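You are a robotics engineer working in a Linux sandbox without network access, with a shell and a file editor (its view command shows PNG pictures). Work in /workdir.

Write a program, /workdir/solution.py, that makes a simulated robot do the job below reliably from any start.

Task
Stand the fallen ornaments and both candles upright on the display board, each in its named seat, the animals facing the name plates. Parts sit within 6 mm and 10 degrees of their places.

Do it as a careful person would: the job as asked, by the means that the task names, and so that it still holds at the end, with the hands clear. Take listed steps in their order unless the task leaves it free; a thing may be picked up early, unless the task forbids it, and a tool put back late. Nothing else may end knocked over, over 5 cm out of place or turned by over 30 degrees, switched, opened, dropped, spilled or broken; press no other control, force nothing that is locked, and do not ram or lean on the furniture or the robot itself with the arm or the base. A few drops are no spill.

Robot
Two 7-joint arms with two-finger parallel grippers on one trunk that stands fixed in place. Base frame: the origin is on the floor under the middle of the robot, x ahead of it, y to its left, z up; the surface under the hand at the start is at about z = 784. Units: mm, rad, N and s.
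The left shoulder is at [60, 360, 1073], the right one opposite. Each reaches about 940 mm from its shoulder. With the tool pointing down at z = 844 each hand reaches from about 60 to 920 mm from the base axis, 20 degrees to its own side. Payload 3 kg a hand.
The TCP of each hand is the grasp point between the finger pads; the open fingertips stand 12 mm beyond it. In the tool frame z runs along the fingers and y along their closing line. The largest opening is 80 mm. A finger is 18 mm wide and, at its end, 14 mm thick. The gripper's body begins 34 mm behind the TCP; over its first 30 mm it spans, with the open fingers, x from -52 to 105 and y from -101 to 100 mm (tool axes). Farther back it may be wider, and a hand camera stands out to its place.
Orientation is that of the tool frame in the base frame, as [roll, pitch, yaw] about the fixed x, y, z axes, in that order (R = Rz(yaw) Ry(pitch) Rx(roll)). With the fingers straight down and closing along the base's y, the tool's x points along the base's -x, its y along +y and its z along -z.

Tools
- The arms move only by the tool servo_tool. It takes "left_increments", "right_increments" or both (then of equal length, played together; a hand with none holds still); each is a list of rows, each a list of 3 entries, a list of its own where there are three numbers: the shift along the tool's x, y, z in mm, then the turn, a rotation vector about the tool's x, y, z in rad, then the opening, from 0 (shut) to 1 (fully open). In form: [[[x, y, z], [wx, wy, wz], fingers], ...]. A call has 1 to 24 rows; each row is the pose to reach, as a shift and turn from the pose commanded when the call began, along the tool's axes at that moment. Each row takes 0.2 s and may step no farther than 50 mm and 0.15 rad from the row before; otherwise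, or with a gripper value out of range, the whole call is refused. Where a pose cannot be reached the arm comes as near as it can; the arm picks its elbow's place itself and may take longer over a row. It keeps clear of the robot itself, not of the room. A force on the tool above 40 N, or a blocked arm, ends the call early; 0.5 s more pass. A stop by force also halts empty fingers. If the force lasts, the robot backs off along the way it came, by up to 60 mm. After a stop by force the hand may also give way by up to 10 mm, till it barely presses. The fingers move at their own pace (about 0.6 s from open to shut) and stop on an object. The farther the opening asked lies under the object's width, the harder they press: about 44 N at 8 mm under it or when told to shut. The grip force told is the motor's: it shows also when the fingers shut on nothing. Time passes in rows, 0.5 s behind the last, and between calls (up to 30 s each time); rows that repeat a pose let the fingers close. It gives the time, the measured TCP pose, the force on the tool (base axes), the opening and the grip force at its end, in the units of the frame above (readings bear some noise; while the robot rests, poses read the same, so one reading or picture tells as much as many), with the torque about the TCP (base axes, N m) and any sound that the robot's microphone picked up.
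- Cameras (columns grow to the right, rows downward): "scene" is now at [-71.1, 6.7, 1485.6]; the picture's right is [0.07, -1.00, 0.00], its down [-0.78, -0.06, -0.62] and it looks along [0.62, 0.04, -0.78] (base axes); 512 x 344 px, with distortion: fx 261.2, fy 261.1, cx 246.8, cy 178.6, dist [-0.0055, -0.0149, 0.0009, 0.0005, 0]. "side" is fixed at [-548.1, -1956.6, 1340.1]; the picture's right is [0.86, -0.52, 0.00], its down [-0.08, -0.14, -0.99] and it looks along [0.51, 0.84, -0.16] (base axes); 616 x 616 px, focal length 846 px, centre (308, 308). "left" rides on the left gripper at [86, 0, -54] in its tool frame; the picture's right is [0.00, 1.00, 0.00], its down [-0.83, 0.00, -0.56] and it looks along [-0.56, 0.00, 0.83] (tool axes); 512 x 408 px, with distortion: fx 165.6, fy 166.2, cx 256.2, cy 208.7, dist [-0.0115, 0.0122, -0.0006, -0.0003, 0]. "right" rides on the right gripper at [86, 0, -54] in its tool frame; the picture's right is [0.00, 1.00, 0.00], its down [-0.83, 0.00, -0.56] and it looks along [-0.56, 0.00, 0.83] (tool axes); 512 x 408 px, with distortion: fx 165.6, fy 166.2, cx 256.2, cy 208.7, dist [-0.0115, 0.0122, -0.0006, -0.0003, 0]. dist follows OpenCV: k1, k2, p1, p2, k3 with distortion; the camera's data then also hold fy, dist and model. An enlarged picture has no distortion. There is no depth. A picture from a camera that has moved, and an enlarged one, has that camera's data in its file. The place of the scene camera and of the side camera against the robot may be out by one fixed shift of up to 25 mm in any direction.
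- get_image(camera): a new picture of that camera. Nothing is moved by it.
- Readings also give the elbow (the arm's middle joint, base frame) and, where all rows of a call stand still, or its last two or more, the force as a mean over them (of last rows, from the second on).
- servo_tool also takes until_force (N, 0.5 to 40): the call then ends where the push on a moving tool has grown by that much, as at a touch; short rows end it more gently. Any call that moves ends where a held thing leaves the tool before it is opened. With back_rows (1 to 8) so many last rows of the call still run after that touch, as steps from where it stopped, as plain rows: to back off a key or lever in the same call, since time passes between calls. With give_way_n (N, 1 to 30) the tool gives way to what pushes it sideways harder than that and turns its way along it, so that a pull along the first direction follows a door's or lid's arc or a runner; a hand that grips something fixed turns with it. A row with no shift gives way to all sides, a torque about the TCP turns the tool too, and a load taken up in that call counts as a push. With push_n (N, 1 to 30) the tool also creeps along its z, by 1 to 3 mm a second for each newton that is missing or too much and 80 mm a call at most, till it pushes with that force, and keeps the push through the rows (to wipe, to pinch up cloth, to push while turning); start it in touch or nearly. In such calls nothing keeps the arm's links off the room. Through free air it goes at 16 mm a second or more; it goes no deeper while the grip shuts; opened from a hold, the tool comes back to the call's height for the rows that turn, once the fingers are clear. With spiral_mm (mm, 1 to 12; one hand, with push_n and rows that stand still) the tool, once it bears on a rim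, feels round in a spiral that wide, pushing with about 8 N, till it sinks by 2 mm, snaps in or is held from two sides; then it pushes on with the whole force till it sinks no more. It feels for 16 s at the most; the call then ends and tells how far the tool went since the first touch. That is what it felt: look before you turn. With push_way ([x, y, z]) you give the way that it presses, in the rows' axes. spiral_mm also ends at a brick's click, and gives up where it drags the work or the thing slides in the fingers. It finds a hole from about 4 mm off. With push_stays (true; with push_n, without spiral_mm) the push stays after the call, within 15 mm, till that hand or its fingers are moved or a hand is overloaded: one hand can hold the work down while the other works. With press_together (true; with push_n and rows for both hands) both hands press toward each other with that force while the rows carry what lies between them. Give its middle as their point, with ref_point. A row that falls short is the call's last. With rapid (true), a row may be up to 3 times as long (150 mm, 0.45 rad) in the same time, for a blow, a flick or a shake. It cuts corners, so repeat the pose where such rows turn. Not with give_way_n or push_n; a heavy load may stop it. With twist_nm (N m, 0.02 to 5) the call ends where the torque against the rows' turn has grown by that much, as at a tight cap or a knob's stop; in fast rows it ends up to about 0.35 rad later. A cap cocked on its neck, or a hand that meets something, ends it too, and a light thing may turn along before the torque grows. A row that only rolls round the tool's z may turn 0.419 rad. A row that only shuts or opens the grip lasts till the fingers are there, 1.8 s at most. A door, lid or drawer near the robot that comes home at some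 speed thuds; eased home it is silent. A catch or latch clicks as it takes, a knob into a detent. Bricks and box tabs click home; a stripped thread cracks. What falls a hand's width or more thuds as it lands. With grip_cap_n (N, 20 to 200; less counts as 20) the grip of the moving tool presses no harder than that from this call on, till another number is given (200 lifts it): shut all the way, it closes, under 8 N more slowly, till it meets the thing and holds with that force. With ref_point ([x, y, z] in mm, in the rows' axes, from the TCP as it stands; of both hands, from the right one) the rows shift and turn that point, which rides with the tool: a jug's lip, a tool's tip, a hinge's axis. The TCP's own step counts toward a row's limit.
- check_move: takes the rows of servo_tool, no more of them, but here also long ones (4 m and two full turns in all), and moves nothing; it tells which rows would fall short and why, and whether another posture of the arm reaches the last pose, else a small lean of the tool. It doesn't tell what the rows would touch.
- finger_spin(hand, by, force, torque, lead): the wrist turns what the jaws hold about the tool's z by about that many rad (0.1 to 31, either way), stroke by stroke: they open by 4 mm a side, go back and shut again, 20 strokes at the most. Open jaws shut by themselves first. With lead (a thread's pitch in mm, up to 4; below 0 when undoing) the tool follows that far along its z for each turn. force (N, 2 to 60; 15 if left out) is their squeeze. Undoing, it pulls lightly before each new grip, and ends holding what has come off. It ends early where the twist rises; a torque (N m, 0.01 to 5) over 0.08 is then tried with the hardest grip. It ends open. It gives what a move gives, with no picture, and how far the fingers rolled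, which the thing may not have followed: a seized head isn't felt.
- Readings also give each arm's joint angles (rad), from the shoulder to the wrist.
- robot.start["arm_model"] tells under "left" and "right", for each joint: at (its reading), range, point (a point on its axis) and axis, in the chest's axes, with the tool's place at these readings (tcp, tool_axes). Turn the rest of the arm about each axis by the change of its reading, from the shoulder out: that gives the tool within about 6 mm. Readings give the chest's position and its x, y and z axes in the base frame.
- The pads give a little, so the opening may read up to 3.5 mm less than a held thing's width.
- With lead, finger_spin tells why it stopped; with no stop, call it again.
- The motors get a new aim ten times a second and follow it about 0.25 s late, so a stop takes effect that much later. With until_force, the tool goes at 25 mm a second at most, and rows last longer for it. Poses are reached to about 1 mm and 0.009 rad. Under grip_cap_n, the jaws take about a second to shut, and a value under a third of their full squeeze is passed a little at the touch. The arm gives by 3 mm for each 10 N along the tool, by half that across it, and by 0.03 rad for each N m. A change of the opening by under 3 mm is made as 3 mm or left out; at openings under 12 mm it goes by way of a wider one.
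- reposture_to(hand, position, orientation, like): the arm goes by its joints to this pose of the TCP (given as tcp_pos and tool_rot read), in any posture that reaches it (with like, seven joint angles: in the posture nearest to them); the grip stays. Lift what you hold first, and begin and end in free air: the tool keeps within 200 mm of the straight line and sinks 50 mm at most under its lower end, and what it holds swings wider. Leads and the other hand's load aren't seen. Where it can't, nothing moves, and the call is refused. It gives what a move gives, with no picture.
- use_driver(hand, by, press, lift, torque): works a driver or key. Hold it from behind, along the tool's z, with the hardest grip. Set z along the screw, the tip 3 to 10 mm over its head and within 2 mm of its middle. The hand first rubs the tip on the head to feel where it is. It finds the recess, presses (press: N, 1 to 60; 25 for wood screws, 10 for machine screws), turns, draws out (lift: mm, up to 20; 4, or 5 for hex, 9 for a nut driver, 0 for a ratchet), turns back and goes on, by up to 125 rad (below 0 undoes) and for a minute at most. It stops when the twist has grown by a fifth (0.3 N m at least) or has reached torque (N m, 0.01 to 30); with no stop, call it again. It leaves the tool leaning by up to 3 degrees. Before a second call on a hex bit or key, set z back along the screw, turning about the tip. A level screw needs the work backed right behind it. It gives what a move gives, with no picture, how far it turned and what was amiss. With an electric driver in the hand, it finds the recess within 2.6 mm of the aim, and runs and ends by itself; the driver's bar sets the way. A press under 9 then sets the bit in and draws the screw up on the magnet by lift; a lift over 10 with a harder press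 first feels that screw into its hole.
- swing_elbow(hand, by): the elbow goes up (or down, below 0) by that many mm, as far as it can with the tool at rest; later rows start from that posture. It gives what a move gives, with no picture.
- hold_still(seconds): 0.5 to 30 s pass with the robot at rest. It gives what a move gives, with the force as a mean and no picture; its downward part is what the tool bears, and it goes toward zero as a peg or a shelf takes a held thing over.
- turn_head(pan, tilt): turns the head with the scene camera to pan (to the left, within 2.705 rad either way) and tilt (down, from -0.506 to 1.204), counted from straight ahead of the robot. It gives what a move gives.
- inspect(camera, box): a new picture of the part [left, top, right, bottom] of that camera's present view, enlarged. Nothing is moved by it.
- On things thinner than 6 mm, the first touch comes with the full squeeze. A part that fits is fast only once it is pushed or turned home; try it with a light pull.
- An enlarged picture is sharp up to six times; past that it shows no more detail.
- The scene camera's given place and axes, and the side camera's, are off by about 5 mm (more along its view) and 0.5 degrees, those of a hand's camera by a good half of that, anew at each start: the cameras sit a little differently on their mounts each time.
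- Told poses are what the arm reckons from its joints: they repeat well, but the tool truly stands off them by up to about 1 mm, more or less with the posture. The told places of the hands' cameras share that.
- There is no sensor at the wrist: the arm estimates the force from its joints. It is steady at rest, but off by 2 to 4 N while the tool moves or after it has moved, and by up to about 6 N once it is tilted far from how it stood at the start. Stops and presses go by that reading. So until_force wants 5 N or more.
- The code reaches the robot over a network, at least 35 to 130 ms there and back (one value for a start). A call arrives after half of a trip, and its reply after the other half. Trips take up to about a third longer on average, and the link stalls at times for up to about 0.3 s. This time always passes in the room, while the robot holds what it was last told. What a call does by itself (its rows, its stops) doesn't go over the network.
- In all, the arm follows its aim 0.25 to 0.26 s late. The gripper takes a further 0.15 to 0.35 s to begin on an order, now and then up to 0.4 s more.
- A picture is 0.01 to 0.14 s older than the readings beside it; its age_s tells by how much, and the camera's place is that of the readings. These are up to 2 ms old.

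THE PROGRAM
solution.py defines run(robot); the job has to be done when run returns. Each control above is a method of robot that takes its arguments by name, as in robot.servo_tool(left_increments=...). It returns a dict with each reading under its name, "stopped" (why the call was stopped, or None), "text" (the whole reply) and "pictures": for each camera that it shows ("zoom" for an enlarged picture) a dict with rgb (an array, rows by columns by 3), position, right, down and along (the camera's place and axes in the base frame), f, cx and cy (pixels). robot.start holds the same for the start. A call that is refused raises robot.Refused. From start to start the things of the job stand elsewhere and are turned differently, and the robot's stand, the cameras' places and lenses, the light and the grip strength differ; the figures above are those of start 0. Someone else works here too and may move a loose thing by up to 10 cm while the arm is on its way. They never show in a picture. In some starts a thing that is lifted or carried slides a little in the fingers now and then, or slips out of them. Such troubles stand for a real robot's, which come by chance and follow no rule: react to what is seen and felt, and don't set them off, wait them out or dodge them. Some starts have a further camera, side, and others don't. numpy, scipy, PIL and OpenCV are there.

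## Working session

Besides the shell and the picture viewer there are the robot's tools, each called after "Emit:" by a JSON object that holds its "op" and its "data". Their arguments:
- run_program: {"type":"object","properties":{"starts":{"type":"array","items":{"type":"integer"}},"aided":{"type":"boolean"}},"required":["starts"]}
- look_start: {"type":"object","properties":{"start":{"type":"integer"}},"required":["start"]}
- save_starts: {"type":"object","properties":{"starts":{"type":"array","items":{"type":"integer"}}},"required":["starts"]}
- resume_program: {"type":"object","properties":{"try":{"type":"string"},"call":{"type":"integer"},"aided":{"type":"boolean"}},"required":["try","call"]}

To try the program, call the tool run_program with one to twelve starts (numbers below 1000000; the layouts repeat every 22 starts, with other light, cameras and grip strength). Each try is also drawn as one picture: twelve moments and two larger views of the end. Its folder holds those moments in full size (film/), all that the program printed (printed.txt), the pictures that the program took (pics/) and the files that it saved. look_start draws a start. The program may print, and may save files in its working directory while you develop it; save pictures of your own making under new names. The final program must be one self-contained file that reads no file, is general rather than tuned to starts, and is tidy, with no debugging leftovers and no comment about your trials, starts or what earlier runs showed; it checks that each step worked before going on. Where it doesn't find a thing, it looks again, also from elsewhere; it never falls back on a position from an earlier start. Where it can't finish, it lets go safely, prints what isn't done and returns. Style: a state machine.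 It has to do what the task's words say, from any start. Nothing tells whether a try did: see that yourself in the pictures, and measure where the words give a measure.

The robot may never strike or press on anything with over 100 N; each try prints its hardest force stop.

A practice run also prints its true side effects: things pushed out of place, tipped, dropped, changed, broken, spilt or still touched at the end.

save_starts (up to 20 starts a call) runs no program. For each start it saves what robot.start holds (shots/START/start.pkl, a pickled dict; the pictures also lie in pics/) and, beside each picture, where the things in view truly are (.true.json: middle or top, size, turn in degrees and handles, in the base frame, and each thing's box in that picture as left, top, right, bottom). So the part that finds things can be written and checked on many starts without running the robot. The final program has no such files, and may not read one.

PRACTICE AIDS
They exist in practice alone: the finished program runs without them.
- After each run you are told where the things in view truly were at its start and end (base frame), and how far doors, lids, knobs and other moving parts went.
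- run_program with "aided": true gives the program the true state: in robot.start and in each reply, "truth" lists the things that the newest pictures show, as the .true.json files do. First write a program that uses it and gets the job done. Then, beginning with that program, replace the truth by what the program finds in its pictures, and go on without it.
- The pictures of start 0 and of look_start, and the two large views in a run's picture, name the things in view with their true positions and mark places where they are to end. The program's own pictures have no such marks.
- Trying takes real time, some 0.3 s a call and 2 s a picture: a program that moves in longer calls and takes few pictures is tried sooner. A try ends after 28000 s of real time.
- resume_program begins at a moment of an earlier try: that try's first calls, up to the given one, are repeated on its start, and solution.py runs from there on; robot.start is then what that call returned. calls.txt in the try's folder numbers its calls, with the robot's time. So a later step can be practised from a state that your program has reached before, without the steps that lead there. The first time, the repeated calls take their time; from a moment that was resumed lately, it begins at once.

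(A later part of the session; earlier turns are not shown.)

```bash
cd /workdir && cat src/90_job.py; cat dev/offline.py dev/fake.py dev/plan0.py dev/trace.py dev/record.py dev/turn.py; cat tools/brief.sh tools/run.sh tools/build.sh
```

```text
# --------------------------------------------------------- the state machine

MOST_TROUBLES, MOST_PICKS, MOST_REPLANS = 30, 8, 4
WAYS_TO_SEAT = ("seat", "stand", "pass")
POT_ROOM = 40.0


class Job:
    """Each state is a method that does one step, checks it and returns the next state."""

    def __init__(self, robot):
        self.cell = Cell(robot)
        self.aligned = False
        self.thing = self.purposes = self.views = self.reach = None
        self.replans = self.troubles = self.shifts = 0

    @property
    def holder(self):
        return next((hand for hand in self.cell.hands.values() if hand.load), None)

    def run(self):
        state = self.align
        while state:
            try:
                state = state()
            except Trouble as trouble:
                print(f"{state.__name__}: {trouble}")
                self.troubles += 1
                if self.thing:
                    self.thing.setbacks += 1
                state = self.recover if self.troubles < MOST_TROUBLES else self.finish

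    def align(self):
        align_cameras(self.cell)
        self.aligned = True
        return self.survey

    def survey(self):
        self.thing = None
        survey(self.cell)
        return self.choose

    def agenda(self):
        """What to try next, the best first: things, each with the purposes to pick it up for."""
        waiting = [thing for thing in self.cell.placed()
                   if not thing.seat and thing.setbacks < MOST_SETBACKS and thing.picks < MOST_PICKS]
        small, pots = ([thing for thing in waiting if thing.shape.leafy == leafy] for leafy in (False, True))
        crowded = [pot for pot in pots if any(ball_gaps(thing.balls[None], pot.balls)[0] < POT_ROOM for thing in small)]
        return ([(pot, ("shift",)) for pot in crowded if self.shifts < 1] + [(thing, WAYS_TO_SEAT) for thing in small]
                + [(pot, ("shift",)) for pot in pots if small and self.shifts < 3]
                + [(thing, ("lay",)) for thing in small] + [(pot, WAYS_TO_SEAT) for pot in pots])

    def choose(self):
        for self.thing, self.purposes in self.agenda():
            self.views = examine(self.cell, self.thing)
            if check_seat(self.cell, self.thing, self.views):
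                return self.survey
            self.reach, self.replans = plan_pick(self.cell, self.thing, self.purposes), 0
            if self.reach:
                return self.pick
        lost = [thing for thing in self.cell.things if thing.pose is None and thing.setbacks < MOST_SETBACKS]
        return self.survey if lost else self.finish

    def count_replan(self):
        self.replans += 1
        if self.replans > MOST_REPLANS:
            self.replans = 0
            raise Trouble(f"no plan for the {self.thing.name} holds")

    def pick(self):
        if not pick_up(self.thing, self.reach, self.views):
            self.count_replan()
            self.reach = plan_pick(self.cell, self.thing, self.purposes)
            return self.pick if self.reach else self.choose
        self.purposes = (self.reach.purpose,)
        return self.shift if self.reach.purpose == "shift" else self.lift

    def shift(self):
        self.shifts += 1
        shift_aside(self.holder)
        return self.recover

    def lift(self):
        self.holder.withdraw()
        return self.route

    def route(self):
        """Plans where the held thing goes next, as it now sits in the fingers."""
        hand, thing = self.holder, self.thing
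        purposes = ("lay",) if thing.setbacks >= MOST_SETBACKS else ("seat", *self.purposes, *WAYS_TO_SEAT, "lay")
        for purpose in dict.fromkeys(purposes):
            if purpose != "shift" and np.isfinite(purpose_cost(thing.shape, hand.grasp, purpose)):
                self.reach = plan_onward(hand, thing, hand.grasp, purpose, thing.picked_at)
                if self.reach:
                    return self.pass_on if purpose == "pass" else self.place
        return self.abandon

    def pass_on(self):
        if hand_over(self.reach):
            self.purposes = ("stand",)
        else:
            self.count_replan()
        self.holder.other.park()
        return self.route

    def place(self):
        self.views = set_down(self.reach)
        if self.views:
            return self.verify
        self.count_replan()
        self.holder.other.park()
        return self.lift

    def verify(self):
        cell, thing = self.cell, self.thing
        locate(cell, thing, self.views)
        if self.reach.seat:
            if not check_seat(cell, thing, self.views):
                raise Trouble(f"the {thing.name} does not stand in its seat")
            print(f"the {thing.name} stands in its seat")
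        return self.survey

    def abandon(self):
        """Lowers the held thing straight down until it bears on something, and lets go."""
        hand = self.holder
        hand.feel(shifted(hand.tool, Z * (TABLE_HEIGHT - 5 - self.thing.shape.lowest(hand.load_pose))))
        self.thing.pose = hand.load_pose
        let_go(hand)
        raise Trouble(f"there was no way on for the {self.thing.name}")

    def recover(self):
        """Frees the hands, and goes on with what one of them holds or else with a new look round."""
        for hand in self.cell.hands.values():
            if hand.lost_load:
                hand.load = hand.grasp = None
            if not hand.load and hand.fingers == 0:
                hand.open(max(hand.width + 12, 30))
        for hand in sorted(self.cell.hands.values(), key=lambda hand: hand.load is not None) if self.cell.board is not None else ():
            hand.withdraw()
        if not self.holder:
            return self.survey if self.aligned else self.align
        self.holder.other.park()
        return self.lift if self.thing.setbacks < MOST_SETBACKS + 2 else self.abandon

    def finish(self):
        """Lets go, takes the hands clear and tells what is not done."""
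        steps = [self.abandon] * bool(self.holder)
        steps += [self.cell.park_hands, *(hand.park for hand in self.cell.hands.values())] * self.aligned
        for step in steps:
            try:
                step()
            except Trouble as trouble:
                print(f"finish: {trouble}")
        undone = [thing.name for thing in self.cell.things if not thing.seat]
        print("Not done: " + ", ".join(undone) if undone else "All things stand in their seats.")


def run(robot):
    Job(robot).run()
import pickle,sys,time,json,glob
sys.path.insert(0,'/workdir/tools')
from grid import grid
np.set_printoptions(precision=2,suppress=True,linewidth=200)
class OffCam:
    def __init__(s,name): s.cell=None; s.name=name; s.error=np.eye(4); s.cast=np.zeros(3); s.hand=name in HANDS
def old_views(run,cams):
    out=[]
    for p in pickle.load(open(f'/workdir/runs/{run}/shots.pkl','rb')):
        if p['cam'] not in cams: continue
        boxes=[]
        for h,T,w in (('left',p['TL'],p['wl']),('right',p['TR'],p['wr'])): boxes+=(Gripper.at(w).in_view if h==p['cam'] else Gripper.at(w).boxes).moved(T)
        v=View(cams[p['cam']],p,boxes,np.vstack([move_balls(T,WRIST_BALLS) for T in (p['TL'],p['TR'])])); v.tag=p['tag']; v.rgb=p['rgb']; out.append(v)
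    return out
def draw(v,pts,size=320,zoom=True,cols=None):
    uv=v.pixels(pts)
    if not len(uv): return np.zeros((size,size,3),np.uint8)
    c=(uv.min(0)+uv.max(0))/2; k=size/(np.ptp(uv,axis=0).max()*1.3)
    if not zoom: c=v.size/2; k=size/v.size.max()
    M=np.array([[k,0,size/2-k*c[0]],[0,k,size/2-k*c[1]]])
    im=cv2.warpAffine(v.rgb[:,:,::-1].copy(),M,(size,size),flags=cv2.INTER_CUBIC); im=cv2.convertScaleAbs(im,alpha=110/max(im.mean(),50))
    for i,u in enumerate(uv@M[:,:2].T+M[:,2]): cv2.circle(im,tuple((u*8).astype(int)),5,(255,0,255) if cols is None or cols[i] else (0,255,0),-1,cv2.LINE_AA,3)
    return im
def six(T): return np.r_[T[:3,3],Rotation.from_matrix(T[:3,:3]).as_euler('xyz',degrees=True)]
def load_rec(run,final=True):
    d=pickle.load(open(glob.glob(f'/workdir/runs/{run}*/rec.pkl')[0],'rb')); cams={n:OffCam(n) for n in('left','right','scene')}
    for n,c in cams.items(): c.error=d['errors'][n]; c.cast=d['casts'][n]
    d['cams']=cams; cc=Cell.__new__(Cell); cc.board=d['board']
    for c in cams.values(): c.cell=cc
    def view(i):
        r=d['views'][i]; p=dict(r['picture']); p['rgb']=cv2.imdecode(p['jpg'],1)
        v=View(cams[r['cam']],p,r['boxes'],r['balls']); v.rgb=p['rgb']; v.tag=r['tag']; v.rec=r; v.number=i; v.told=r.get('anchor',np.eye(4))@v.told; return v
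    d['view']=view; d['tags']=[(r['cam'],r['tag']) for r in d['views']]
    d['of']=lambda tag,hand: [view(i) for i,(c,t) in enumerate(d['tags']) if t==tag and (c!='scene')==hand]
    return d
def known(d,i,name=None,k=0):
    r=d['views'][i]; P=[p for n,p in r['things'] if n==name]; return P[k]
def screens_of(d,i,name,k=0):
    r=d['views'][i]; skip=[j for j,(n,p) in enumerate(r['things']) if n==name][k]
    return [move_balls(p,SHAPES[n].balls) for j,(n,p) in enumerate(r['things']) if j!=skip and p is not None]
def show(v,shape,frame,size=280,screens=()):
    p=shape.outline(frame,v.eye)[0]; return draw(v,p,size,cols=v.sees(p,screens))
def true_of(d,name):
    out={}
    for r in d['views']:
        for t in r['truth'] or ():
            if name in t['name'] and 'small' not in t['name'] and 'snuffer' not in t['name']: out[tuple(np.round(np.array(t['centre'])/30))]=t
    return list(out.values())
def cell_at(d,i,n=0):
    c=Cell(FakeRobot(n)); r=d['views'][i]; c.board=d['board']; c.freshener=r['freshener']
    for t,(_,p),s in zip(c.things,r['things'],r['seats']): t.pose=p; t.seat=None if s is None else SEATS[s]
    for h in c.hands.values(): c.robot.set(h.name,h.arm.outline(h.home[None])[0][0],h.home)
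    c.readings.update(c.robot.r); return c
import pickle
class FakeRefused(Exception): pass
class FakeRobot:
    Refused=FakeRefused
    def __init__(s,n):
        s.start=pickle.load(open(f'/workdir/shots/{n}/start.pkl','rb'))
        import json; s.start['truth']=json.load(open(f'/workdir/shots/{n}/pics/000_scene.true.json'))['things']
        s.r={k:v for k,v in s.start.items() if k not in('pictures','truth','arm_model')}; s.r['stopped']=None
        ch=pose(np.array(s.start['chest axes']).T,s.start['chest position']); s.arm={h:Arm(s.start['arm_model'][h],ch) for h in HANDS}; s.trace=[]
    def T(s,h): return pose(Rotation.from_euler('xyz',s.r[h+'_tool_rot']).as_matrix(),s.r[h+'_tcp_pos'])
    def set(s,h,T,q):
        s.r[h+'_tcp_pos']=T[:3,3].tolist(); s.r[h+'_tool_rot']=Rotation.from_matrix(T[:3,:3]).as_euler('xyz').tolist(); s.r[h+'_joint angles']=list(q)
    def reposture_to(s,hand,position,orientation,like):
        s.r['time_s']+=1+np.abs(np.array(like)-s.r[hand+'_joint angles']).max()/.6; s.trace.append((hand,np.round(position)))
        s.set(hand,pose(Rotation.from_euler('xyz',orientation).as_matrix(),position),like); return dict(s.r)
    def servo_tool(s,left_increments=None,right_increments=None,**kw):
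        for h,rows in (('left',left_increments),('right',right_increments)):
            if rows:
                T=s.T(h)@twist(np.r_[rows[-1][0],rows[-1][1]]); q=s.arm[h].follow(np.array(s.r[h+'_joint angles']),T[None]); s.r['time_s']+=.5+.2*len(rows)
                if q is not None: s.set(h,T,q[0])
                s.r[h+'_width']=80*rows[-1][2]
        return dict(s.r)
    def get_image(s,**k): return dict(s.r)
    inspect=get_image
BASE=None
def layout(n):
    global BASE
    if BASE is None:
        d=load_rec('016_start13'); BASE=d['views'][-1]['things'],json.load(open('/workdir/shots/13/pics/000_scene.true.json'))['things']
    c=Cell(FakeRobot(n)); T={}
    for f in glob.glob(f'/workdir/shots/{n}/pics/*.true.json'):
        for t in json.load(open(f))['things']: T[t['name'],t.get('tilt',0)<10]=t
    by=T['display board',True]['centre'][1]; c.board=pose(None,(518,by,801))
    for t,(name,p) in zip(c.things,BASE[0]):
        key={'spray':'room spray bottle','candle':'gold candle','flowers':'artificial flower pot'}.get(name,'toy '+name); up=p[2,2]>.7
        a=[x for x in BASE[1] if x['name']==key and (x['tilt']<10)==up][0]; b=T[key,up]
        t.pose=pose(turn(Z,b['yaw']-a['yaw']),b['centre'])@pose(None,-np.array(a['centre']))@p
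    F=T.get(('air freshener',True)); c.freshener=pose(None,(*F['centre'][:2],784) if F else (850,by+270,784))
    for h in c.hands.values(): c.robot.set(h.name,h.arm.outline(h.home[None])[0][0],h.home)
    c.readings.update(c.robot.r); return c,F is not None
def say(r):
    return f"{r.hand.name[0]} {r.purpose} c{r.cost:.1f} at{r.grasp.tool[:3,3].round()} lean{r.grasp.lean:.0f}/{math.degrees(math.acos(min(1,-r.goal[2,2]))):.0f} w{r.grasp.width:.0f}"
def play(n):
    c,F=layout(n); print('start',n,'freshener',F); j=Job(c.robot); j.cell=c
    for k in range(20):
        t0=time.time()
        for t,p in j.agenda():
            r=plan_pick(c,t,p)
            if r: break
            print('   --',t.name,p)
        else: break
        o=plan_onward(r.hand,t,r.grasp,r.purpose,r.place); s=say(r); t.picks+=1
        if r.purpose=='shift': j.shifts+=1; s+=f' {(o.place-t.pose)[:3,3]}'
        if r.purpose=='pass':
            g=o.takes.grasp; s+=f" -> at{g.tool[:3,3].round()} lean{g.lean:.0f} pc{partners(t.shape,r.grasp)[0][0]:.1f} c{o.cost:.1f}"; o=plan_seating(r.hand.other,t,g)
        print('  ',t.name,s,f'on{o.cost:.1f} {time.time()-t0:.1f}s'); t.pose,t.seat=o.place,o.seat
    print('undone',[t.name for t in c.things if not t.seat])

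# ---- development tracing
NAMES={'spray':'spray','candle':'gold candle','flowers':'flower pot'}
def truth_of(c,name,near):
    T=[x for x in c.readings.get('truth') or () if NAMES.get(name,name) in x['name']]
    return min(T,key=lambda x:np.linalg.norm(x['centre']-near)) if T else None
def vs_truth(c,name,frame):
    if frame is None: return None
    ce=apply(frame,SHAPES[name].centre); x=truth_of(c,name,ce)
    return x and f"err{(ce-x['centre']).round(1)} tilt {math.degrees(math.acos(min(1,frame[2,2]))):.0f}/{x['tilt']} yaw {math.degrees(math.atan2(frame[1,0],frame[0,0])):.0f}/{x['yaw']}"
CALLS=[0]; T0=time.time()
_call=Cell.call
def _c(s,control,**a):
    CALLS[0]+=1; r=_call(s,control,**a)
    if r['stopped']: 
        h=a.get('hand') or ('left' if 'left_increments' in a else 'right')
        log('      stop',CALLS[0],control,h,r['stopped'][:70],np.array(r[h+'_tcp_pos']),np.array(r[h+'_contact_force']))
    snd=[l for l in r['text'].split('\n') if 'sound' in l.lower() or 'heard' in l.lower()]
    if snd: log('      SOUND',CALLS[0],snd)
    return r
Cell.call=_c
def wrap_state(name):
    f=getattr(Job,name)
    @functools.wraps(f)
    def g(s):
        TAG[0]=name+' '+(s.thing.name if s.thing else ''); t=time.process_time()
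        log(f"{name} {s.thing.name if s.thing else ''} call {CALLS[0]} view {len(REC)} t {s.cell.readings['time_s']:.0f} real {time.time()-T0:.0f}")
        try: r=f(s)
        except Trouble as e: log('   TROUBLE',e); raise
        if name in('choose','route') and s.reach and r.__name__ in('pick','place','pass_on'):
            q=s.reach; g_=q.grasp or (q.takes and q.takes.grasp)
            log('   plan',s.thing.name,q.hand.name,q.purpose or r.__name__,f'cost {q.cost:.1f}',six(q.goal).round(),g_ and f'at {g_.tool[:3,3].round()} lean {g_.lean:.0f} w {g_.width:.0f}')
        if name=='survey':
            log('   '+'; '.join(f"{t.name} {'SEAT' if t.seat else None if t.pose is None else t.centre.round()}" for t in s.cell.things))
        if name=='verify' and STOP_AFTER and s.thing.name==STOP_AFTER: return None
        return r
    setattr(Job,name,g)
for n in 'align survey choose pick shift lift route pass_on place verify abandon recover finish'.split(): wrap_state(n)
_locate=locate
def locate(cell,thing,views):
    old=thing.pose; _locate(cell,thing,views)
    log('   locate',thing.name,[v.number for v in views],np.array([agreement(thing.shape,thing.pose,v,cell.screens(thing)) for v in views]),'moved',np.array(difference(old,thing.pose,thing.shape.centre)),vs_truth(cell,thing.name,thing.pose))
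_ml=measure_load
def measure_load(hand,*h):
    old=hand.load_pose; t=time.process_time(); v=_ml(hand,*h); d=inverse(hand.tool)@hand.load_pose@inverse(old)@hand.tool
    log('   load',hand.load.name,[x.number for x in v],np.array([agreement(hand.load.shape,hand.load_pose,x,hand.cell.screens()) for x in v]),'moved',six(d).round(1),vs_truth(hand.cell,hand.load.name,hand.load_pose),f'w {hand.width} {time.process_time()-t:.1f}s')
    for x in v: REC[x.number]['fitted']=(hand.load.name,hand.load_pose)
    return v
_grip=grip
def grip(hand,thing,grasp,frame):
    log('   grip off',six(inverse(frame@grasp.tool)@hand.tool).round(1),'force',hand.reading('contact_force'))
    _grip(hand,thing,grasp,frame); log('   grip',hand.width,round(grasp.width,1),hand.reading('gripper_force'),hand.reading('contact_force'))
_lower=lower
def lower(hand,goal):
    r=_lower(hand,goal); log('   lower',round(r,1),six(inverse(goal)@hand.tool).round(1),hand.reading('contact_force')); return r
_cal=calibrate
def calibrate(board,views,bp,cp,screens=()):
    b,m=_cal(board,views,bp,cp,screens)
    if len(views)>1 or m<0.7: log('   board',[v.number for v in views],six(inverse(board)@b),round(m,2))
    if len(views)==1 and m>0.6: REC[views[0].number]['anchor']=board@inverse(b)
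    return b,m
_si=sits_in
def sits_in(cell,seat,frame):
    r=_si(cell,seat,frame); log('   sits',r,six(inverse(nearest(seat.poses(cell.board),frame))@frame).round(1),vs_truth(cell,seat.name,frame)); return r
_pw=plan_watch
def plan_watch(holder,goal):
    t=time.process_time(); r=_pw(holder,goal)
    log('   watch',r and (round(r.cost,1),(apply(r.goal,holder.cell.cameras[r.hand.name].mount[:3,3])-goal[:3,3]).round()),f'{time.process_time()-t:.1f}s'); return r
_pg=passing_gap
STOP_AFTER=None
def run(robot):
    j=Job(robot)
    try: j.run()
    finally: dump(j.cell); log('end',CALLS[0],len(REC),j.cell.readings['time_s'],time.time()-T0,time.process_time())

import pickle,time
np.set_printoptions(precision=2,suppress=True,linewidth=200)
def six(T): return np.r_[T[:3,3],Rotation.from_matrix(T[:3,:3]).as_euler('xyz',degrees=True)]
REC=[]; TAG=['']; LOG=open('log.txt','w')
def log(*a): print(*a,file=LOG,flush=True)
_vi=View.__init__
def _vinit(s,camera,picture,boxes,balls):
    _vi(s,camera,picture,boxes,balls); c=camera.cell; s.number=len(REC)
    REC.append(dict(picture={**{k:picture[k] for k in('position','right','down','along','f','cx','cy')},'jpg':cv2.imencode('.jpg',picture['rgb'],[cv2.IMWRITE_JPEG_QUALITY,97,cv2.IMWRITE_JPEG_SAMPLING_FACTOR,cv2.IMWRITE_JPEG_SAMPLING_FACTOR_444])[1]},cam=camera.name,boxes=boxes,balls=balls,tag=TAG[0],
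      truth=c.readings.get('truth'),error=camera.error.copy(),cast=camera.cast.copy(),board=c.board,time=c.readings['time_s'],
      things=[(t.name,t.pose) for t in c.things],seats=[t.seat and SEATS.index(t.seat) for t in c.things],freshener=c.freshener,hands={n:(h.tool,h.width,h.joints,h.load and h.load.name,h.load and h.load_pose) for n,h in c.hands.items()}))
View.__init__=_vinit
def dump(c):
    pickle.dump(dict(views=REC,board=c.board,errors={n:k.error for n,k in c.cameras.items()},casts={n:k.cast for n,k in c.cameras.items()},
       start={k:v for k,v in c.robot.start.items() if k!='pictures'}),open('rec.pkl','wb'))

# ---- experiment: turntable and trial grips
def turntable(giver):
    cell,helper=giver.cell,giver.other; side=np.sign(giver.arm.shoulder[1]); name=giver.load.name
    helper.park()
    tools=np.array([tool_pose((410,20*side,980),(0.25,-side,0),turn(Y,a)@Z) for a in range(0,360,15)])
    J,C=giver.arm.postures(tools); ob=cell.obstacles(giver)
    opts=[(abs(J[i,k,6]+0.8)+C[i,k]*.2,i,k) for i in range(len(tools)) for k in range(J.shape[1]) if np.isfinite(C[i,k]) and giver.gap(J[i,k][None],ob,40)[0]>20]
    _,i,k=min(opts); giver.travel(J[i,k],tools[i]); T0=giver.tool; sense=np.sign((giver.arm.links(giver.joints[None])[0,6,:3,:3]@giver.arm.axes[6])@T0[:3,2])
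    centre=T0[:3,3]; ball=np.array([[*centre,85]]); sweep=move_balls(T0,np.array([(0,0,-75,112)],float))
    for want,rolls in ((unit((0,-side*0.35,1)),range(-150,151,25)),(unit((0.25,-side,0.45)),range(150,-151,-50))):
        giver.line(T0)
        room=cell.obstacles(helper); room=Obstacles(room.boxes.boxes,[room.balls,ball,sweep])
        r=plan_view(helper,centre[None],190,room,Obstacles([(np.eye(4),*ROBOT_STAND)],[]),lambda w:12*np.linalg.norm(w-want,axis=1),(-30,-15,0,15,30,42))
        if not r: log('no view'); continue
        helper.open(80); r.enter(); TAG[0]='turn '+name
        for a in rolls:
            try: giver.line(T0@pose(turn(Z,a)))
            except Trouble as e: log('roll',a,e); continue
            cell.cameras[helper.name].look([(*apply(giver.load_pose,giver.load.shape.centre),giver.load.shape.radius+8)])
            if a%100==0: cell.cameras[giver.name].look([(*apply(giver.load_pose,giver.load.shape.centre),giver.load.shape.radius+8)])
    giver.line(T0); helper.park()
_ho=hand_over
DONE={"panda","rhino","lion","candle","spray"}
def hand_over(gives):
    giver,taker,grasp=gives.hand,gives.takes.hand,gives.takes.grasp; name=giver.load.name; cell=giver.cell
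    if name in DONE: return _ho(gives)
    DONE.add(name); turntable(giver); TAG[0]='probe '+name
    giver.travel(gives.joints[-1],gives.goal); taker.open(grasp.opening); gives.takes.enter()
    for x,z in ((18,33),(21,33),(24,33),(27,33),(21,38),(24,38),(27,38)):
        measure_load(giver,cell.cameras[taker.name])
        t=backed(tool_pose((x,0,z),(-math.sin(40*DEG),0,-math.cos(40*DEG)),grasp.tool[:3,1]),PAD_MIDDLE+3.5); g=Grasp(t,grasp.width)
        goal=giver.load_pose@t; gap=passing_gap(giver.grasp,g,inverse(giver.tool)@goal)
        if gap<0.5: log('   PROBE',name,x,z,'gap',round(gap,1)); continue
        try:
            taker.line(backed(goal,70)); taker.line(backed(goal,45),10,PULL_N); d=taker.feel(goal); f0=np.array(taker.reading('contact_force')); w=taker.shut(); cell.call('hold_still',seconds=1)
            log('   PROBE',name,x,z,'gap',round(gap,1),'short',round(d,1),'w',w,taker.width,'df',(np.array(taker.reading('contact_force'))-f0)@giver.load_pose[:3,:3],'giver w',giver.width)
            taker.open(grasp.opening); taker.line(backed(taker.tool,70),6,PULL_N)
        except Trouble as e: log('   PROBE',e); raise
    taker.line(gives.takes.entry)
    return _ho(gives)
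MOST_TROUBLES=10
#!/bin/bash
# usage: tools/brief.sh run [pattern] : the log without routine lines
cut -c1-${W:-170} /workdir/runs/$1*/log.txt | grep -v -E "^(route|lift|verify|survey|choose|pick) |^   panda (SEAT|\[|None)|grip off|changed by as|watch|^   board \[" | sed 's/  */ /g'
#!/bin/bash
# usage: tools/run.sh script.py args : runs the script after all modules and the offline helpers
f=$1; shift; cat /workdir/src/*.py /workdir/dev/offline.py /workdir/dev/fake.py $f > /tmp/all_$$.py; OMP_NUM_THREADS=1 OPENBLAS_NUM_THREADS=1 python3 /tmp/all_$$.py "$@"
#!/bin/bash
# usage: tools/build.sh [dev files] : solution.py from the modules and optional dev files
cat /workdir/src/*.py "$@" > /workdir/solution.py; python3 -m py_compile /workdir/solution.py && wc -l /workdir/solution.py
```

```bash
cd /workdir && sed -i 's/^def mk(parts,old): return Shape(parts,old.sign,SIDE_RESTS,\[\])/def mk(parts,old=None): return Shape(parts,parts[0][0] if old is None else old.sign,SIDE_RESTS,[])/; s/B=mk(new,SHAPES\[.lion.\])/B=mk(new)/' dev/bundle.py && cat dev/bundle.py /tmp/p1.py > /tmp/p2.py && time tools/run.sh /tmp/p2.py
```

```text
4 8457 median 0.96 within .6 0.34
3 8534 median 0.44 within .6 0.62
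2 8549 median 0.32 within .6 0.73
1.5 8539 median 0.28 within .6 0.77
1.5 8574 median 0.27 within .6 0.78
1.2 8471 median 0.25 within .6 0.81
soles [ 30.6   23.82 -17.32 -40.28] [0.09 0.62 0.27 0.76]
footprint [-49.07 -15.23] [33.56 13.08] [82.63 28.31]
gauge [ 7.76  0.   -0.43  0.   -0.28  0.  ]
        ("orange", ONE, [(-22.1, 0, 40.1, 12.9), (21.0, 0, 35.7, 13.7)]),
        ("orange", PAIR, [(27.4, 4.4, 50.1, 7.8), (31.0, 8.3, 40.0, 8.6)]),
        ("orange", ONE, [(31.1, 0, 36.8, 14.1), (51.1, 0, 41.7, 9.6)]),
        ("orange", ONE, [(59.3, 0, 41.9, 13.6), (69.1, 0, 38.2, 9.7)]),
        ("orange", PAIR, [(59.2, 7.2, 35.8, 7.2)]),
        ("orange", PAIR, [(55.1, 12.5, 56.1, 2.9), (56.7, 7.8, 50.2, 4.4)]),
        ("orange", ONE, [(28.2, 9.3, 32.0, 6.7), (33.1, 9.4, 5.3, 3.4)]),
        ("orange", ONE, [(34.0, 9.3, 3.6, 3.8), (38.3, 9.3, 2.8, 3.0)]),
        ("orange", ONE, [(28.7, -10.0, 31.9, 7.0), (25.8, -11.3, 6.8, 3.3)]),
        ("orange", ONE, [(27.2, -11.2, 4.0, 3.7), (31.6, -11.0, 3.3, 3.0)]),
        ("orange", ONE, [(-21.7, 7.1, 39.1, 8.3), (-14.1, 8.7, 21.6, 5.6)]),
        ("orange", ONE, [(-17.9, 8.9, 19.0, 3.7), (-15.7, 8.5, 6.6, 3.1)]),
        ("orange", ONE, [(-14.4, 8.6, 3.4, 3.4), (-9.6, 8.8, 2.6, 2.9)]),
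        ("orange", ONE, [(-21.4, -7.8, 38.4, 9.5), (-22.2, -11.5, 24.8, 5.9)]),
        ("orange", ONE, [(-25.4, -11.4, 23.0, 5.5), (-39.2, -11.8, 15.4, 3.4)]),
        ("orange", ONE, [(-40.4, -11.9, 14.5, 3.3), (-37.5, -12.1, 3.8, 3.1)]),
        ("orange", ONE, [(-37.2, -12.0, 3.4, 3.2), (-32.5, -11.9, 3.1, 2.9)]),
        ("orange", ONE, [(-31.9, 0, 44.9, 3.8), (-41.8, 0, 38.8, 2.1)]),
        ("orange", ONE, [(-41.9, 0, 36.9, 2.4), (-47.9, 0, 16.5, 2.0)]),
        ("orange", ONE, [(-48.3, 0, 15.9, 1.2), (-59.9, 0, 13.6, 1.6)]),
size [-61.44 -17.44  -0.24] [78.78 16.93 59.03]
agreement [0.82 0.83 0.84 0.89 0.89 0.93 0.87 0.88 0.87 0.86 0.87 0.86 0.91 0.85 0.88 0.86 0.89 0.9  0.83 0.87 0.91 0.87 0.92 0.91 0.89 0.91 0.82 0.83 0.88 0.9  0.91 0.88 0.89 0.83 0.91 0.8  0.86 0.9  0.89
 0.9  0.87 0.86 0.91 0.88 0.9  0.87 0.89 0.9  0.9  0.91 0.9  0.89]
real	0m4.585s
user	0m4.198s
sys	0m0.380s
```

View /workdir/viz/m.png

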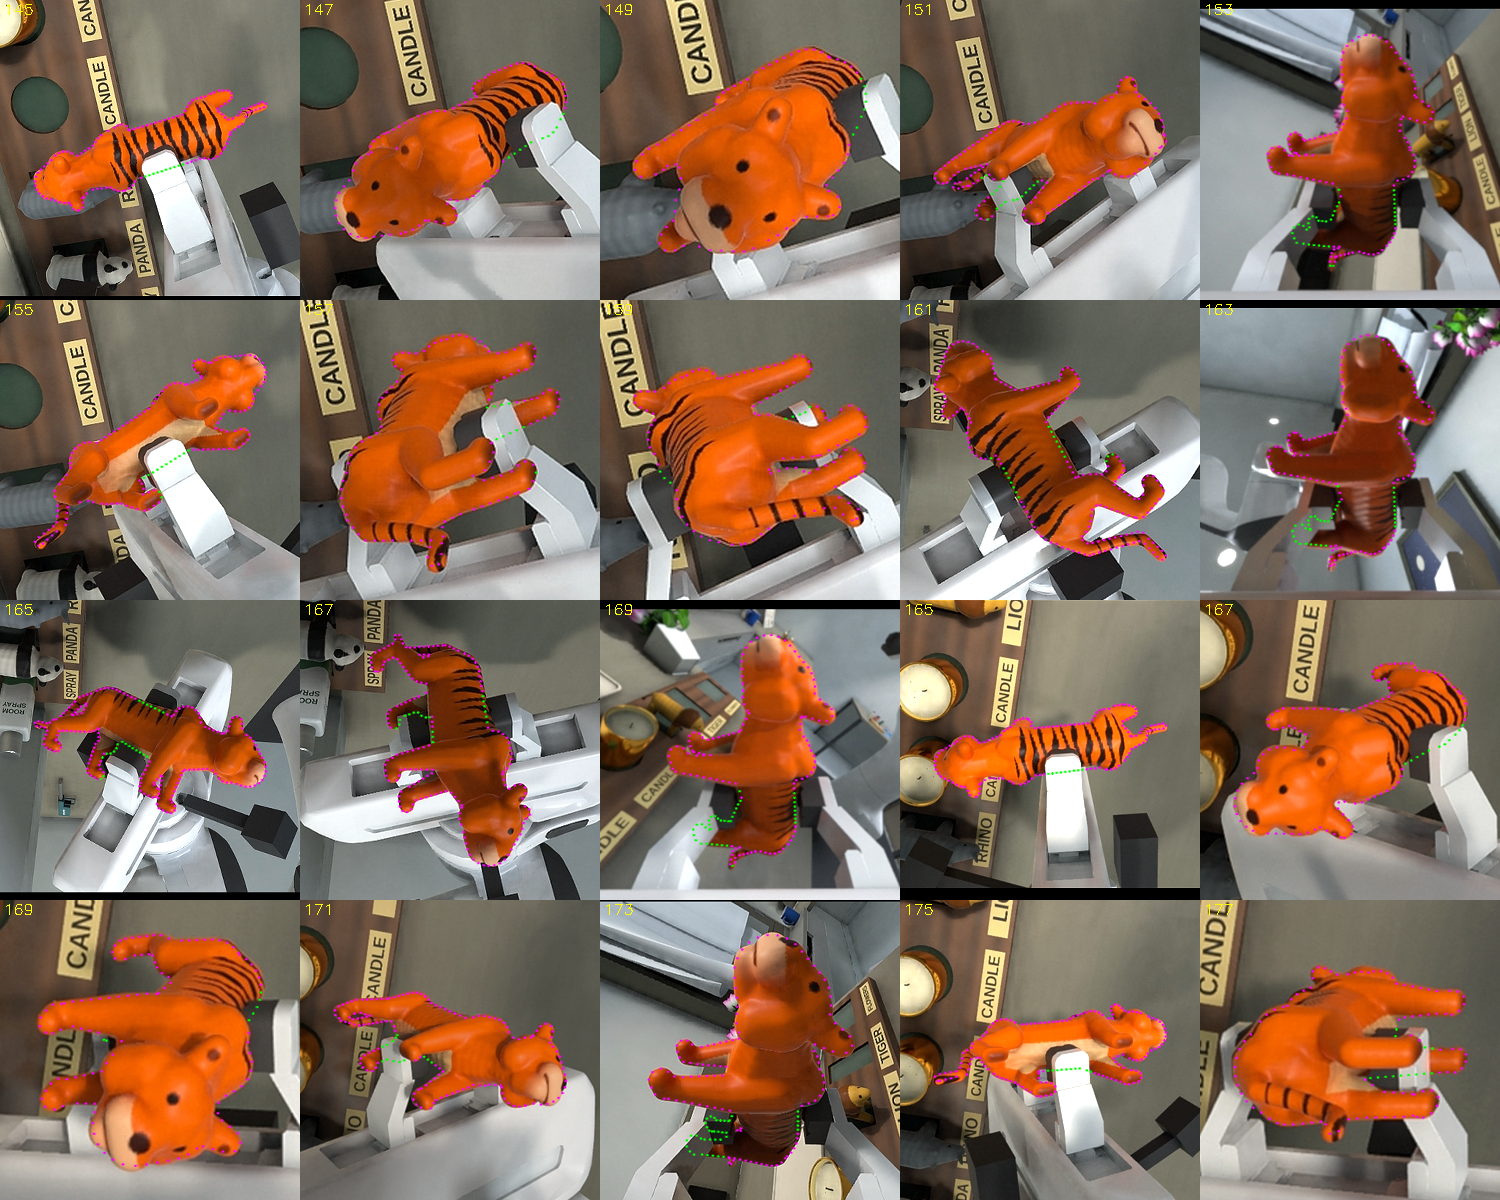

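```bash
cd /workdir && cat >> /tmp/p1.py <<'EOF'

import pickle
R=pose(None,Z*38)@pose(turn(X,2.0))@pose(None,-Z*38)
new=[]; fixed=[]; n=0
for i,(c,k,s) in enumerate(parts):
    s=s.copy()
    if 6<=i<=16: s=move_balls(R,s)
    if i>=17: s[:,1]=(38-s[:,2])*0.035+1e-3
    new.append((c,k,s))
groups=[[(v,f@inverse(R)) for v,f in VF[:len(groups[0])]],[(v,f@inverse(R)) for v,f in VF[len(groups[0]):]]]
parts,VF=bundle('tiger',new,groups,reaches=(2,1.5,1.5,1.2,1.2,1.2,1.2,1.2)); parts,VF=regauge(parts,VF,(7,9,12,16)); report('tiger',parts,VF)
EOF
cat dev/bundle.py /tmp/p1.py > /tmp/p2.py && tools/run.sh /tmp/p2.py | tail -36; python3 - <<'EOF'
import json
for n in (0,):
    for t in json.load(open(f'/workdir/shots/{n}/pics/000_scene.true.json'))['things']: print({k:v for k,v in t.items() if k!='box'})
EOF
```

```text
agreement [0.82 0.83 0.84 0.89 0.89 0.93 0.87 0.88 0.87 0.86 0.87 0.86 0.91 0.85 0.88 0.86 0.89 0.9  0.83 0.87 0.91 0.87 0.92 0.91 0.89 0.91 0.82 0.83 0.88 0.9  0.91 0.88 0.89 0.83 0.91 0.8  0.86 0.9  0.89
 0.9  0.87 0.86 0.91 0.88 0.9  0.87 0.89 0.9  0.9  0.91 0.9  0.89]
2 8540 median 0.27 within .6 0.77
1.5 8578 median 0.23 within .6 0.81
1.5 8615 median 0.22 within .6 0.82
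1.2 8575 median 0.21 within .6 0.84
1.2 8569 median 0.21 within .6 0.85
1.2 8584 median 0.21 within .6 0.85
1.2 8561 median 0.21 within .6 0.85
1.2 8582 median 0.21 within .6 0.85
soles [ 38.49  31.52  -9.53 -36.98] [0.08 0.19 0.03 0.02]
footprint [-41.49 -14.05] [41.5  13.81] [82.99 27.86]
gauge [-0.    0.   -0.07  0.    0.09  0.  ]
        ("orange", ONE, [(-22.3, 0, 40.3, 12.9), (21.1, 0, 35.5, 13.4)]),
        ("orange", PAIR, [(27.4, 4.1, 49.6, 8.2), (31.2, 8.3, 39.9, 8.6)]),
        ("orange", ONE, [(31.4, 0, 35.1, 13.2), (50.7, 0, 42.9, 9.2)]),
        ("orange", ONE, [(59.5, 0, 41.7, 13.5), (69.2, 0, 38.1, 9.7)]),
        ("orange", PAIR, [(59.4, 7.5, 35.3, 6.8)]),
        ("orange", PAIR, [(55.3, 12.5, 55.9, 3.0), (57.0, 7.7, 50.1, 4.4)]),
        ("orange", ONE, [(28.5, 9.4, 32.1, 6.8), (33.4, 10.1, 5.2, 3.3)]),
        ("orange", ONE, [(34.1, 10.1, 3.8, 3.8), (38.5, 10.1, 2.9, 3.0)]),
        ("orange", ONE, [(28.8, -9.8, 31.4, 6.8), (25.8, -10.3, 7.1, 3.5)]),
        ("orange", ONE, [(27.2, -10.3, 3.9, 3.7), (31.5, -10.2, 3.1, 3.0)]),
        ("orange", ONE, [(-21.5, 7.2, 39.2, 8.4), (-13.6, 9.4, 22.1, 5.6)]),
        ("orange", ONE, [(-17.9, 9.7, 18.2, 3.5), (-15.4, 9.7, 6.0, 3.1)]),
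        ("orange", ONE, [(-14.3, 9.8, 3.4, 3.3), (-9.5, 9.9, 2.9, 2.9)]),
        ("orange", ONE, [(-21.3, -7.1, 38.4, 9.5), (-22.2, -10.7, 24.6, 5.9)]),
        ("orange", ONE, [(-25.1, -10.5, 23.1, 5.5), (-39.4, -10.7, 15.2, 3.3)]),
        ("orange", ONE, [(-40.5, -10.8, 14.5, 3.3), (-37.5, -10.7, 3.3, 3.1)]),
        ("orange", ONE, [(-37.0, -10.6, 3.3, 3.3), (-32.6, -10.6, 3.0, 2.9)]),
        ("orange", ONE, [(-32.0, -0.7, 45.3, 3.5), (-41.8, 0.3, 38.6, 2.3)]),
        ("orange", ONE, [(-41.9, 0.5, 36.0, 2.3), (-48.3, 2.3, 17.3, 2.0)]),
        ("orange", ONE, [(-49.8, 2.3, 15.7, 2.1), (-59.8, 2.5, 13.6, 1.9)]),
size [-61.76 -16.89  -0.06] [78.89 16.89 58.86]
agreement [0.87 0.87 0.86 0.91 0.91 0.93 0.91 0.92 0.9  0.9  0.89 0.87 0.93 0.88 0.91 0.91 0.91 0.91 0.87 0.88 0.91 0.89 0.92 0.91 0.9  0.92 0.87 0.86 0.9  0.93 0.92 0.89 0.9  0.86 0.93 0.83 0.87 0.92 0.92
 0.92 0.9  0.92 0.91 0.9  0.92 0.86 0.89 0.92 0.91 0.91 0.92 0.89]
{'name': 'room spray bottle', 'centre': [678.0, 117.0, 806.0], 'size': [36.0, 36.0, 108.0], 'yaw': -84.0, 'tilt': 90, 'foot_top_z': [788.0, 824.0]}
{'name': 'toy panda', 'centre': [678.0, 1.0, 807.0], 'size': [89.0, 36.0, 57.0], 'yaw': -1.0, 'tilt': 103, 'foot_top_z': [780.0, 833.0]}
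{'name': 'toy rhino', 'centre': [680.0, -116.0, 809.0], 'size': [103.0, 40.0, 55.0], 'yaw': -170.0, 'tilt': 119, 'foot_top_z': [772.0, 845.0]}
{'name': 'gold candle', 'centre': [834.0, 128.0, 809.0], 'size': [51.0, 51.0, 62.0], 'yaw': -79.0, 'tilt': 89, 'foot_top_z': [780.0, 837.0]}
{'name': 'gold candle', 'centre': [795.0, -38.0, 815.0], 'size': [51.0, 51.0, 62.0], 'yaw': -87.0, 'tilt': 0, 'foot_top_z': [784.0, 846.0]}
{'name': 'toy lion', 'centre': [674.0, 228.0, 803.0], 'size': [102.0, 34.0, 62.0], 'yaw': 7.0, 'tilt': 85, 'foot_top_z': [783.0, 824.0]}
{'name': 'toy tiger', 'centre': [858.0, -136.0, 801.0], 'size': [140.0, 35.0, 60.0], 'yaw': 158.0, 'tilt': 87, 'foot_top_z': [782.0, 820.0]}
{'name': 'artificial flower pot', 'centre': [763.0, -325.0, 877.0], 'size': [278.0, 215.0, 326.0], 'yaw': -104.0, 'tilt': 84, 'foot_top_z': [752.0, 1001.0]}
{'name': 'lighter trigger', 'centre': [472.0, 793.0, 794.0], 'handles': [[472.0, 789.0, 794.0]], 'moves': 'slides', 'axis': [0.0, 1.0, 0.0], 'now': -0.0, 'shut_open': [0.0, 7.0]}
{'name': 'gas lighter', 'centre': [475.0, 762.0, 794.0], 'size': [235.0, 43.0, 20.0], 'yaw': -90.0, 'tilt': 0, 'foot_top_z': [784.0, 804.0]}
{'name': 'candle snuffer', 'centre': [537.0, 608.0, 802.0], 'size': [204.0, 27.0, 36.0], 'yaw': -88.0, 'tilt': 0, 'foot_top_z': [784.0, 820.0]}
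{'name': 'display board', 'centre': [518.0, -35.0, 792.0], 'size': [680.0, 130.0, 17.0], 'yaw': -90.0, 'tilt': 0, 'foot_top_z': [784.0, 801.0]}
{'name': 'sponge', 'centre': [615.0, 760.0, 800.0], 'corners': [[651.0, 720.0, 787.0], [639.0, 808.0, 787.0], [579.0, 800.0, 801.0], [592.0, 711.0, 813.0]], 'top_z': 816.0}
```

```bash
cd /workdir && python3 - <<'EOF'
import re
s=open('src/35_shapes.py').read()
a=s.index('    "tiger": Shape(['); b=s.index('    "candle": Shape(')
s=s[:a]+'''    "tiger": Shape([
        ("orange", ONE, [(-22.3, 0, 40.3, 12.9), (21.1, 0, 35.5, 13.4)]),
        ("orange", PAIR, [(27.4, 4.1, 49.6, 8.2), (31.2, 8.3, 39.9, 8.6)]),
        ("orange", ONE, [(31.4, 0, 35.1, 13.2), (50.7, 0, 42.9, 9.2)]),
        ("orange", ONE, [(59.5, 0, 41.7, 13.5), (69.2, 0, 38.1, 9.7), (59.4, 7.5, 35.3, 6.8), (59.4, -7.5, 35.3, 6.8)]),
        ("orange", PAIR, [(55.3, 12.5, 55.9, 3.0), (57.0, 7.7, 50.1, 4.4)]),
        ("orange", ONE, [(28.5, 9.4, 32.1, 6.8), (33.4, 10.1, 5.2, 3.3)]),
        ("orange", ONE, [(34.1, 10.1, 3.8, 3.8), (38.5, 10.1, 2.9, 3.0)]),
        ("orange", ONE, [(28.8, -9.8, 31.4, 6.8), (25.8, -10.3, 7.1, 3.5)]),
        ("orange", ONE, [(27.2, -10.3, 3.9, 3.7), (31.5, -10.2, 3.1, 3.0)]),
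        ("orange", ONE, [(-21.5, 7.2, 39.2, 8.4), (-13.6, 9.4, 22.1, 5.6)]),
        ("orange", ONE, [(-17.9, 9.7, 18.2, 3.5), (-15.4, 9.7, 6.0, 3.1)]),
        ("orange", ONE, [(-14.3, 9.8, 3.4, 3.3), (-9.5, 9.9, 2.9, 2.9)]),
        ("orange", ONE, [(-21.3, -7.1, 38.4, 9.5), (-22.2, -10.7, 24.6, 5.9)]),
        ("orange", ONE, [(-25.1, -10.5, 23.1, 5.5), (-39.4, -10.7, 15.2, 3.3)]),
        ("orange", ONE, [(-40.5, -10.8, 14.5, 3.3), (-37.5, -10.7, 3.3, 3.1)]),
        ("orange", ONE, [(-37.0, -10.6, 3.3, 3.3), (-32.6, -10.6, 3.0, 2.9)]),
        ("orange", ONE, [(-32.0, 0, 45.3, 3.5), (-41.8, 0.3, 38.6, 2.3)]),
        ("orange", ONE, [(-41.9, 0.5, 36.0, 2.3), (-48.3, 2.3, 17.3, 2.0)]),
        ("orange", ONE, [(-49.8, 2.3, 15.7, 2.1), (-59.8, 2.5, 13.6, 1.9)])],
        "orange", SIDE_RESTS, animal_grips((7, 37), (28, 38))),
'''+s[b:]
open('src/35_shapes.py','w').write(s)
EOF
cat > /tmp/p1.py <<'EOF'
for run in ('019_start13','020_start13','021','022','023'):
    try: d=load_rec(run)
    except Exception as e: print(run,e); continue
    import collections; print(run,[(k,n) for k,n in collections.Counter(t for c,t in d['tags']).items() if 'turn' in k or 'probe' in k])
EOF
tools/run.sh /tmp/p1.py; ls runs
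```

```text
019_start13 [('turn panda', 26), ('probe panda', 16)]
020_start13 [('turn lion', 26)]
021 list index out of range
022 list index out of range
023 list index out of range
004_start0
005_start0
006_start0
007_start0
008_start0
009_start0
010_start0
011_start0
012_start0
013_start1
014_start12
014_start18
014_start19
014_start2
014_start27
015_start1
016_start0
016_start11
016_start13
016_start16
016_start21
016_start5
017_start0
018_start0
019_start13
020_start13
021_start1
022_start1
023_start13
024_start0
024_start2
```

```bash
cd /workdir && cat > /tmp/p1.py <<'EOF'
name,run,feet=sys.argv[1],sys.argv[2],eval(sys.argv[3])
P={'panda':[
        ("white", ONE, [(-15.3, 0, 35.0, 15.4), (7.4, 0, 35.9, 16.2)]),
        ("black", ONE, [(19.5, 0, 35.4, 16.8)]),
        ("white", ONE, [(42.0, 0, 40.4, 12.9), (52.5, 0, 37.3, 6.3)]),
        ("black", PAIR, [(41.8, 8.1, 53.1, 3.3)]),
        ("black", PAIR, [(-18.8, 9.4, 23.9, 6.8), (-19.2, 9.4, 6.0, 5.4)]),
        ("black", PAIR, [(19.7, 9.6, 28.0, 7.5), (19.3, 9.6, 6.0, 5.4)]),
        ("black", ONE, [(-10.8, 0, 28.2, 9.8), (13.2, 0, 28.2, 9.7)])],
'lion':[
        ("ochre", ONE, [(-19.5, 0, 37.3, 10.8), (17.1, 0, 38.1, 13.6)]),
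        ("brown", ONE, [(31.0, 0, 45.4, 15.6)]),
        ("ochre", ONE, [(43.1, 0, 46.5, 9.1), (53.3, 0, 42.3, 4.8)]),
        ("ochre", PAIR, [(-21.4, 9.9, 29.1, 5.4), (-21.0, 9.8, 4.4, 4.0)]),
        ("ochre", PAIR, [(21.1, 9.6, 30.0, 5.4), (21.1, 9.4, 4.4, 4.0)]),
        ("ochre", ONE, [(-30.4, 0, 42.3, 1.5), (-41.4, 0, 21.8, 2.5)])]}[name]
parts=[(c,k,np.array(s,float)) for c,k,s in P]
d=load_rec(run); V=[d['view'](i) for i,(c,t) in enumerate(d['tags']) if t=='turn '+name]
print([round(agreement(SHAPES[name],held(v),v),2) for v in V])
parts,VF=bundle(name,parts,[[(v,held(v)) for v in V]],reaches=(5,4,3,2,1.5,1.5,1.2,1.2)); parts,VF=regauge(parts,VF,feet); report(name,parts,VF)
EOF
cat dev/bundle.py /tmp/p1.py > /tmp/p2.py && tools/run.sh /tmp/p2.py panda 019_start13 "(4,5)"
```

```text
[0.48, 0.47, 0.55, 0.43, 0.57, 0.64, 0.67, 0.63, 0.44, 0.53, 0.5, 0.53, 0.59, 0.46, 0.58, 0.4, 0.42, 0.53, 0.51, 0.6, 0.58, 0.46, 0.49, 0.5, 0.42, 0.58]
5 2644 median 1.27 within .6 0.22
4 2639 median 0.47 within .6 0.57
3 2609 median 0.34 within .6 0.7
2 2566 median 0.27 within .6 0.78
1.5 2539 median 0.21 within .6 0.84
1.5 2551 median 0.18 within .6 0.85
1.2 2525 median 0.16 within .6 0.88
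1.2 2549 median 0.15 within .6 0.89
soles [-18.62  19.64] [1.7  0.78]
footprint [-24.03 -15.51] [24.91 15.51] [48.94 31.02]
gauge [-0.41  0.   -1.25  0.   -1.39  0.  ]
        ("white", ONE, [(-15.0, 0, 33.6, 16.7), (6.6, 0, 34.6, 17.2)]),
        ("black", ONE, [(17.7, 0, 35.1, 16.9)]),
        ("white", ONE, [(38.9, 0, 40.0, 13.6), (50.6, 0, 36.4, 6.8)]),
        ("black", PAIR, [(38.2, 9.0, 53.4, 1.7)]),
        ("black", PAIR, [(-19.0, 10.2, 22.8, 7.3), (-19.2, 10.1, 5.3, 5.3)]),
        ("black", PAIR, [(19.0, 10.1, 25.7, 7.6), (19.1, 10.1, 5.4, 5.4)]),
        ("black", ONE, [(-11.9, 0, 26.7, 9.8), (12.1, 0, 27.0, 9.9)]),
size [-31.61 -17.63  -0.  ] [57.42 17.63 55.08]
agreement [0.73 0.69 0.85 0.76 0.91 0.92 0.9  0.88 0.76 0.74 0.77 0.72 0.71 0.75 0.79 0.67 0.65 0.8  0.75 0.83 0.74 0.75 0.72 0.72 0.74 0.83]
```

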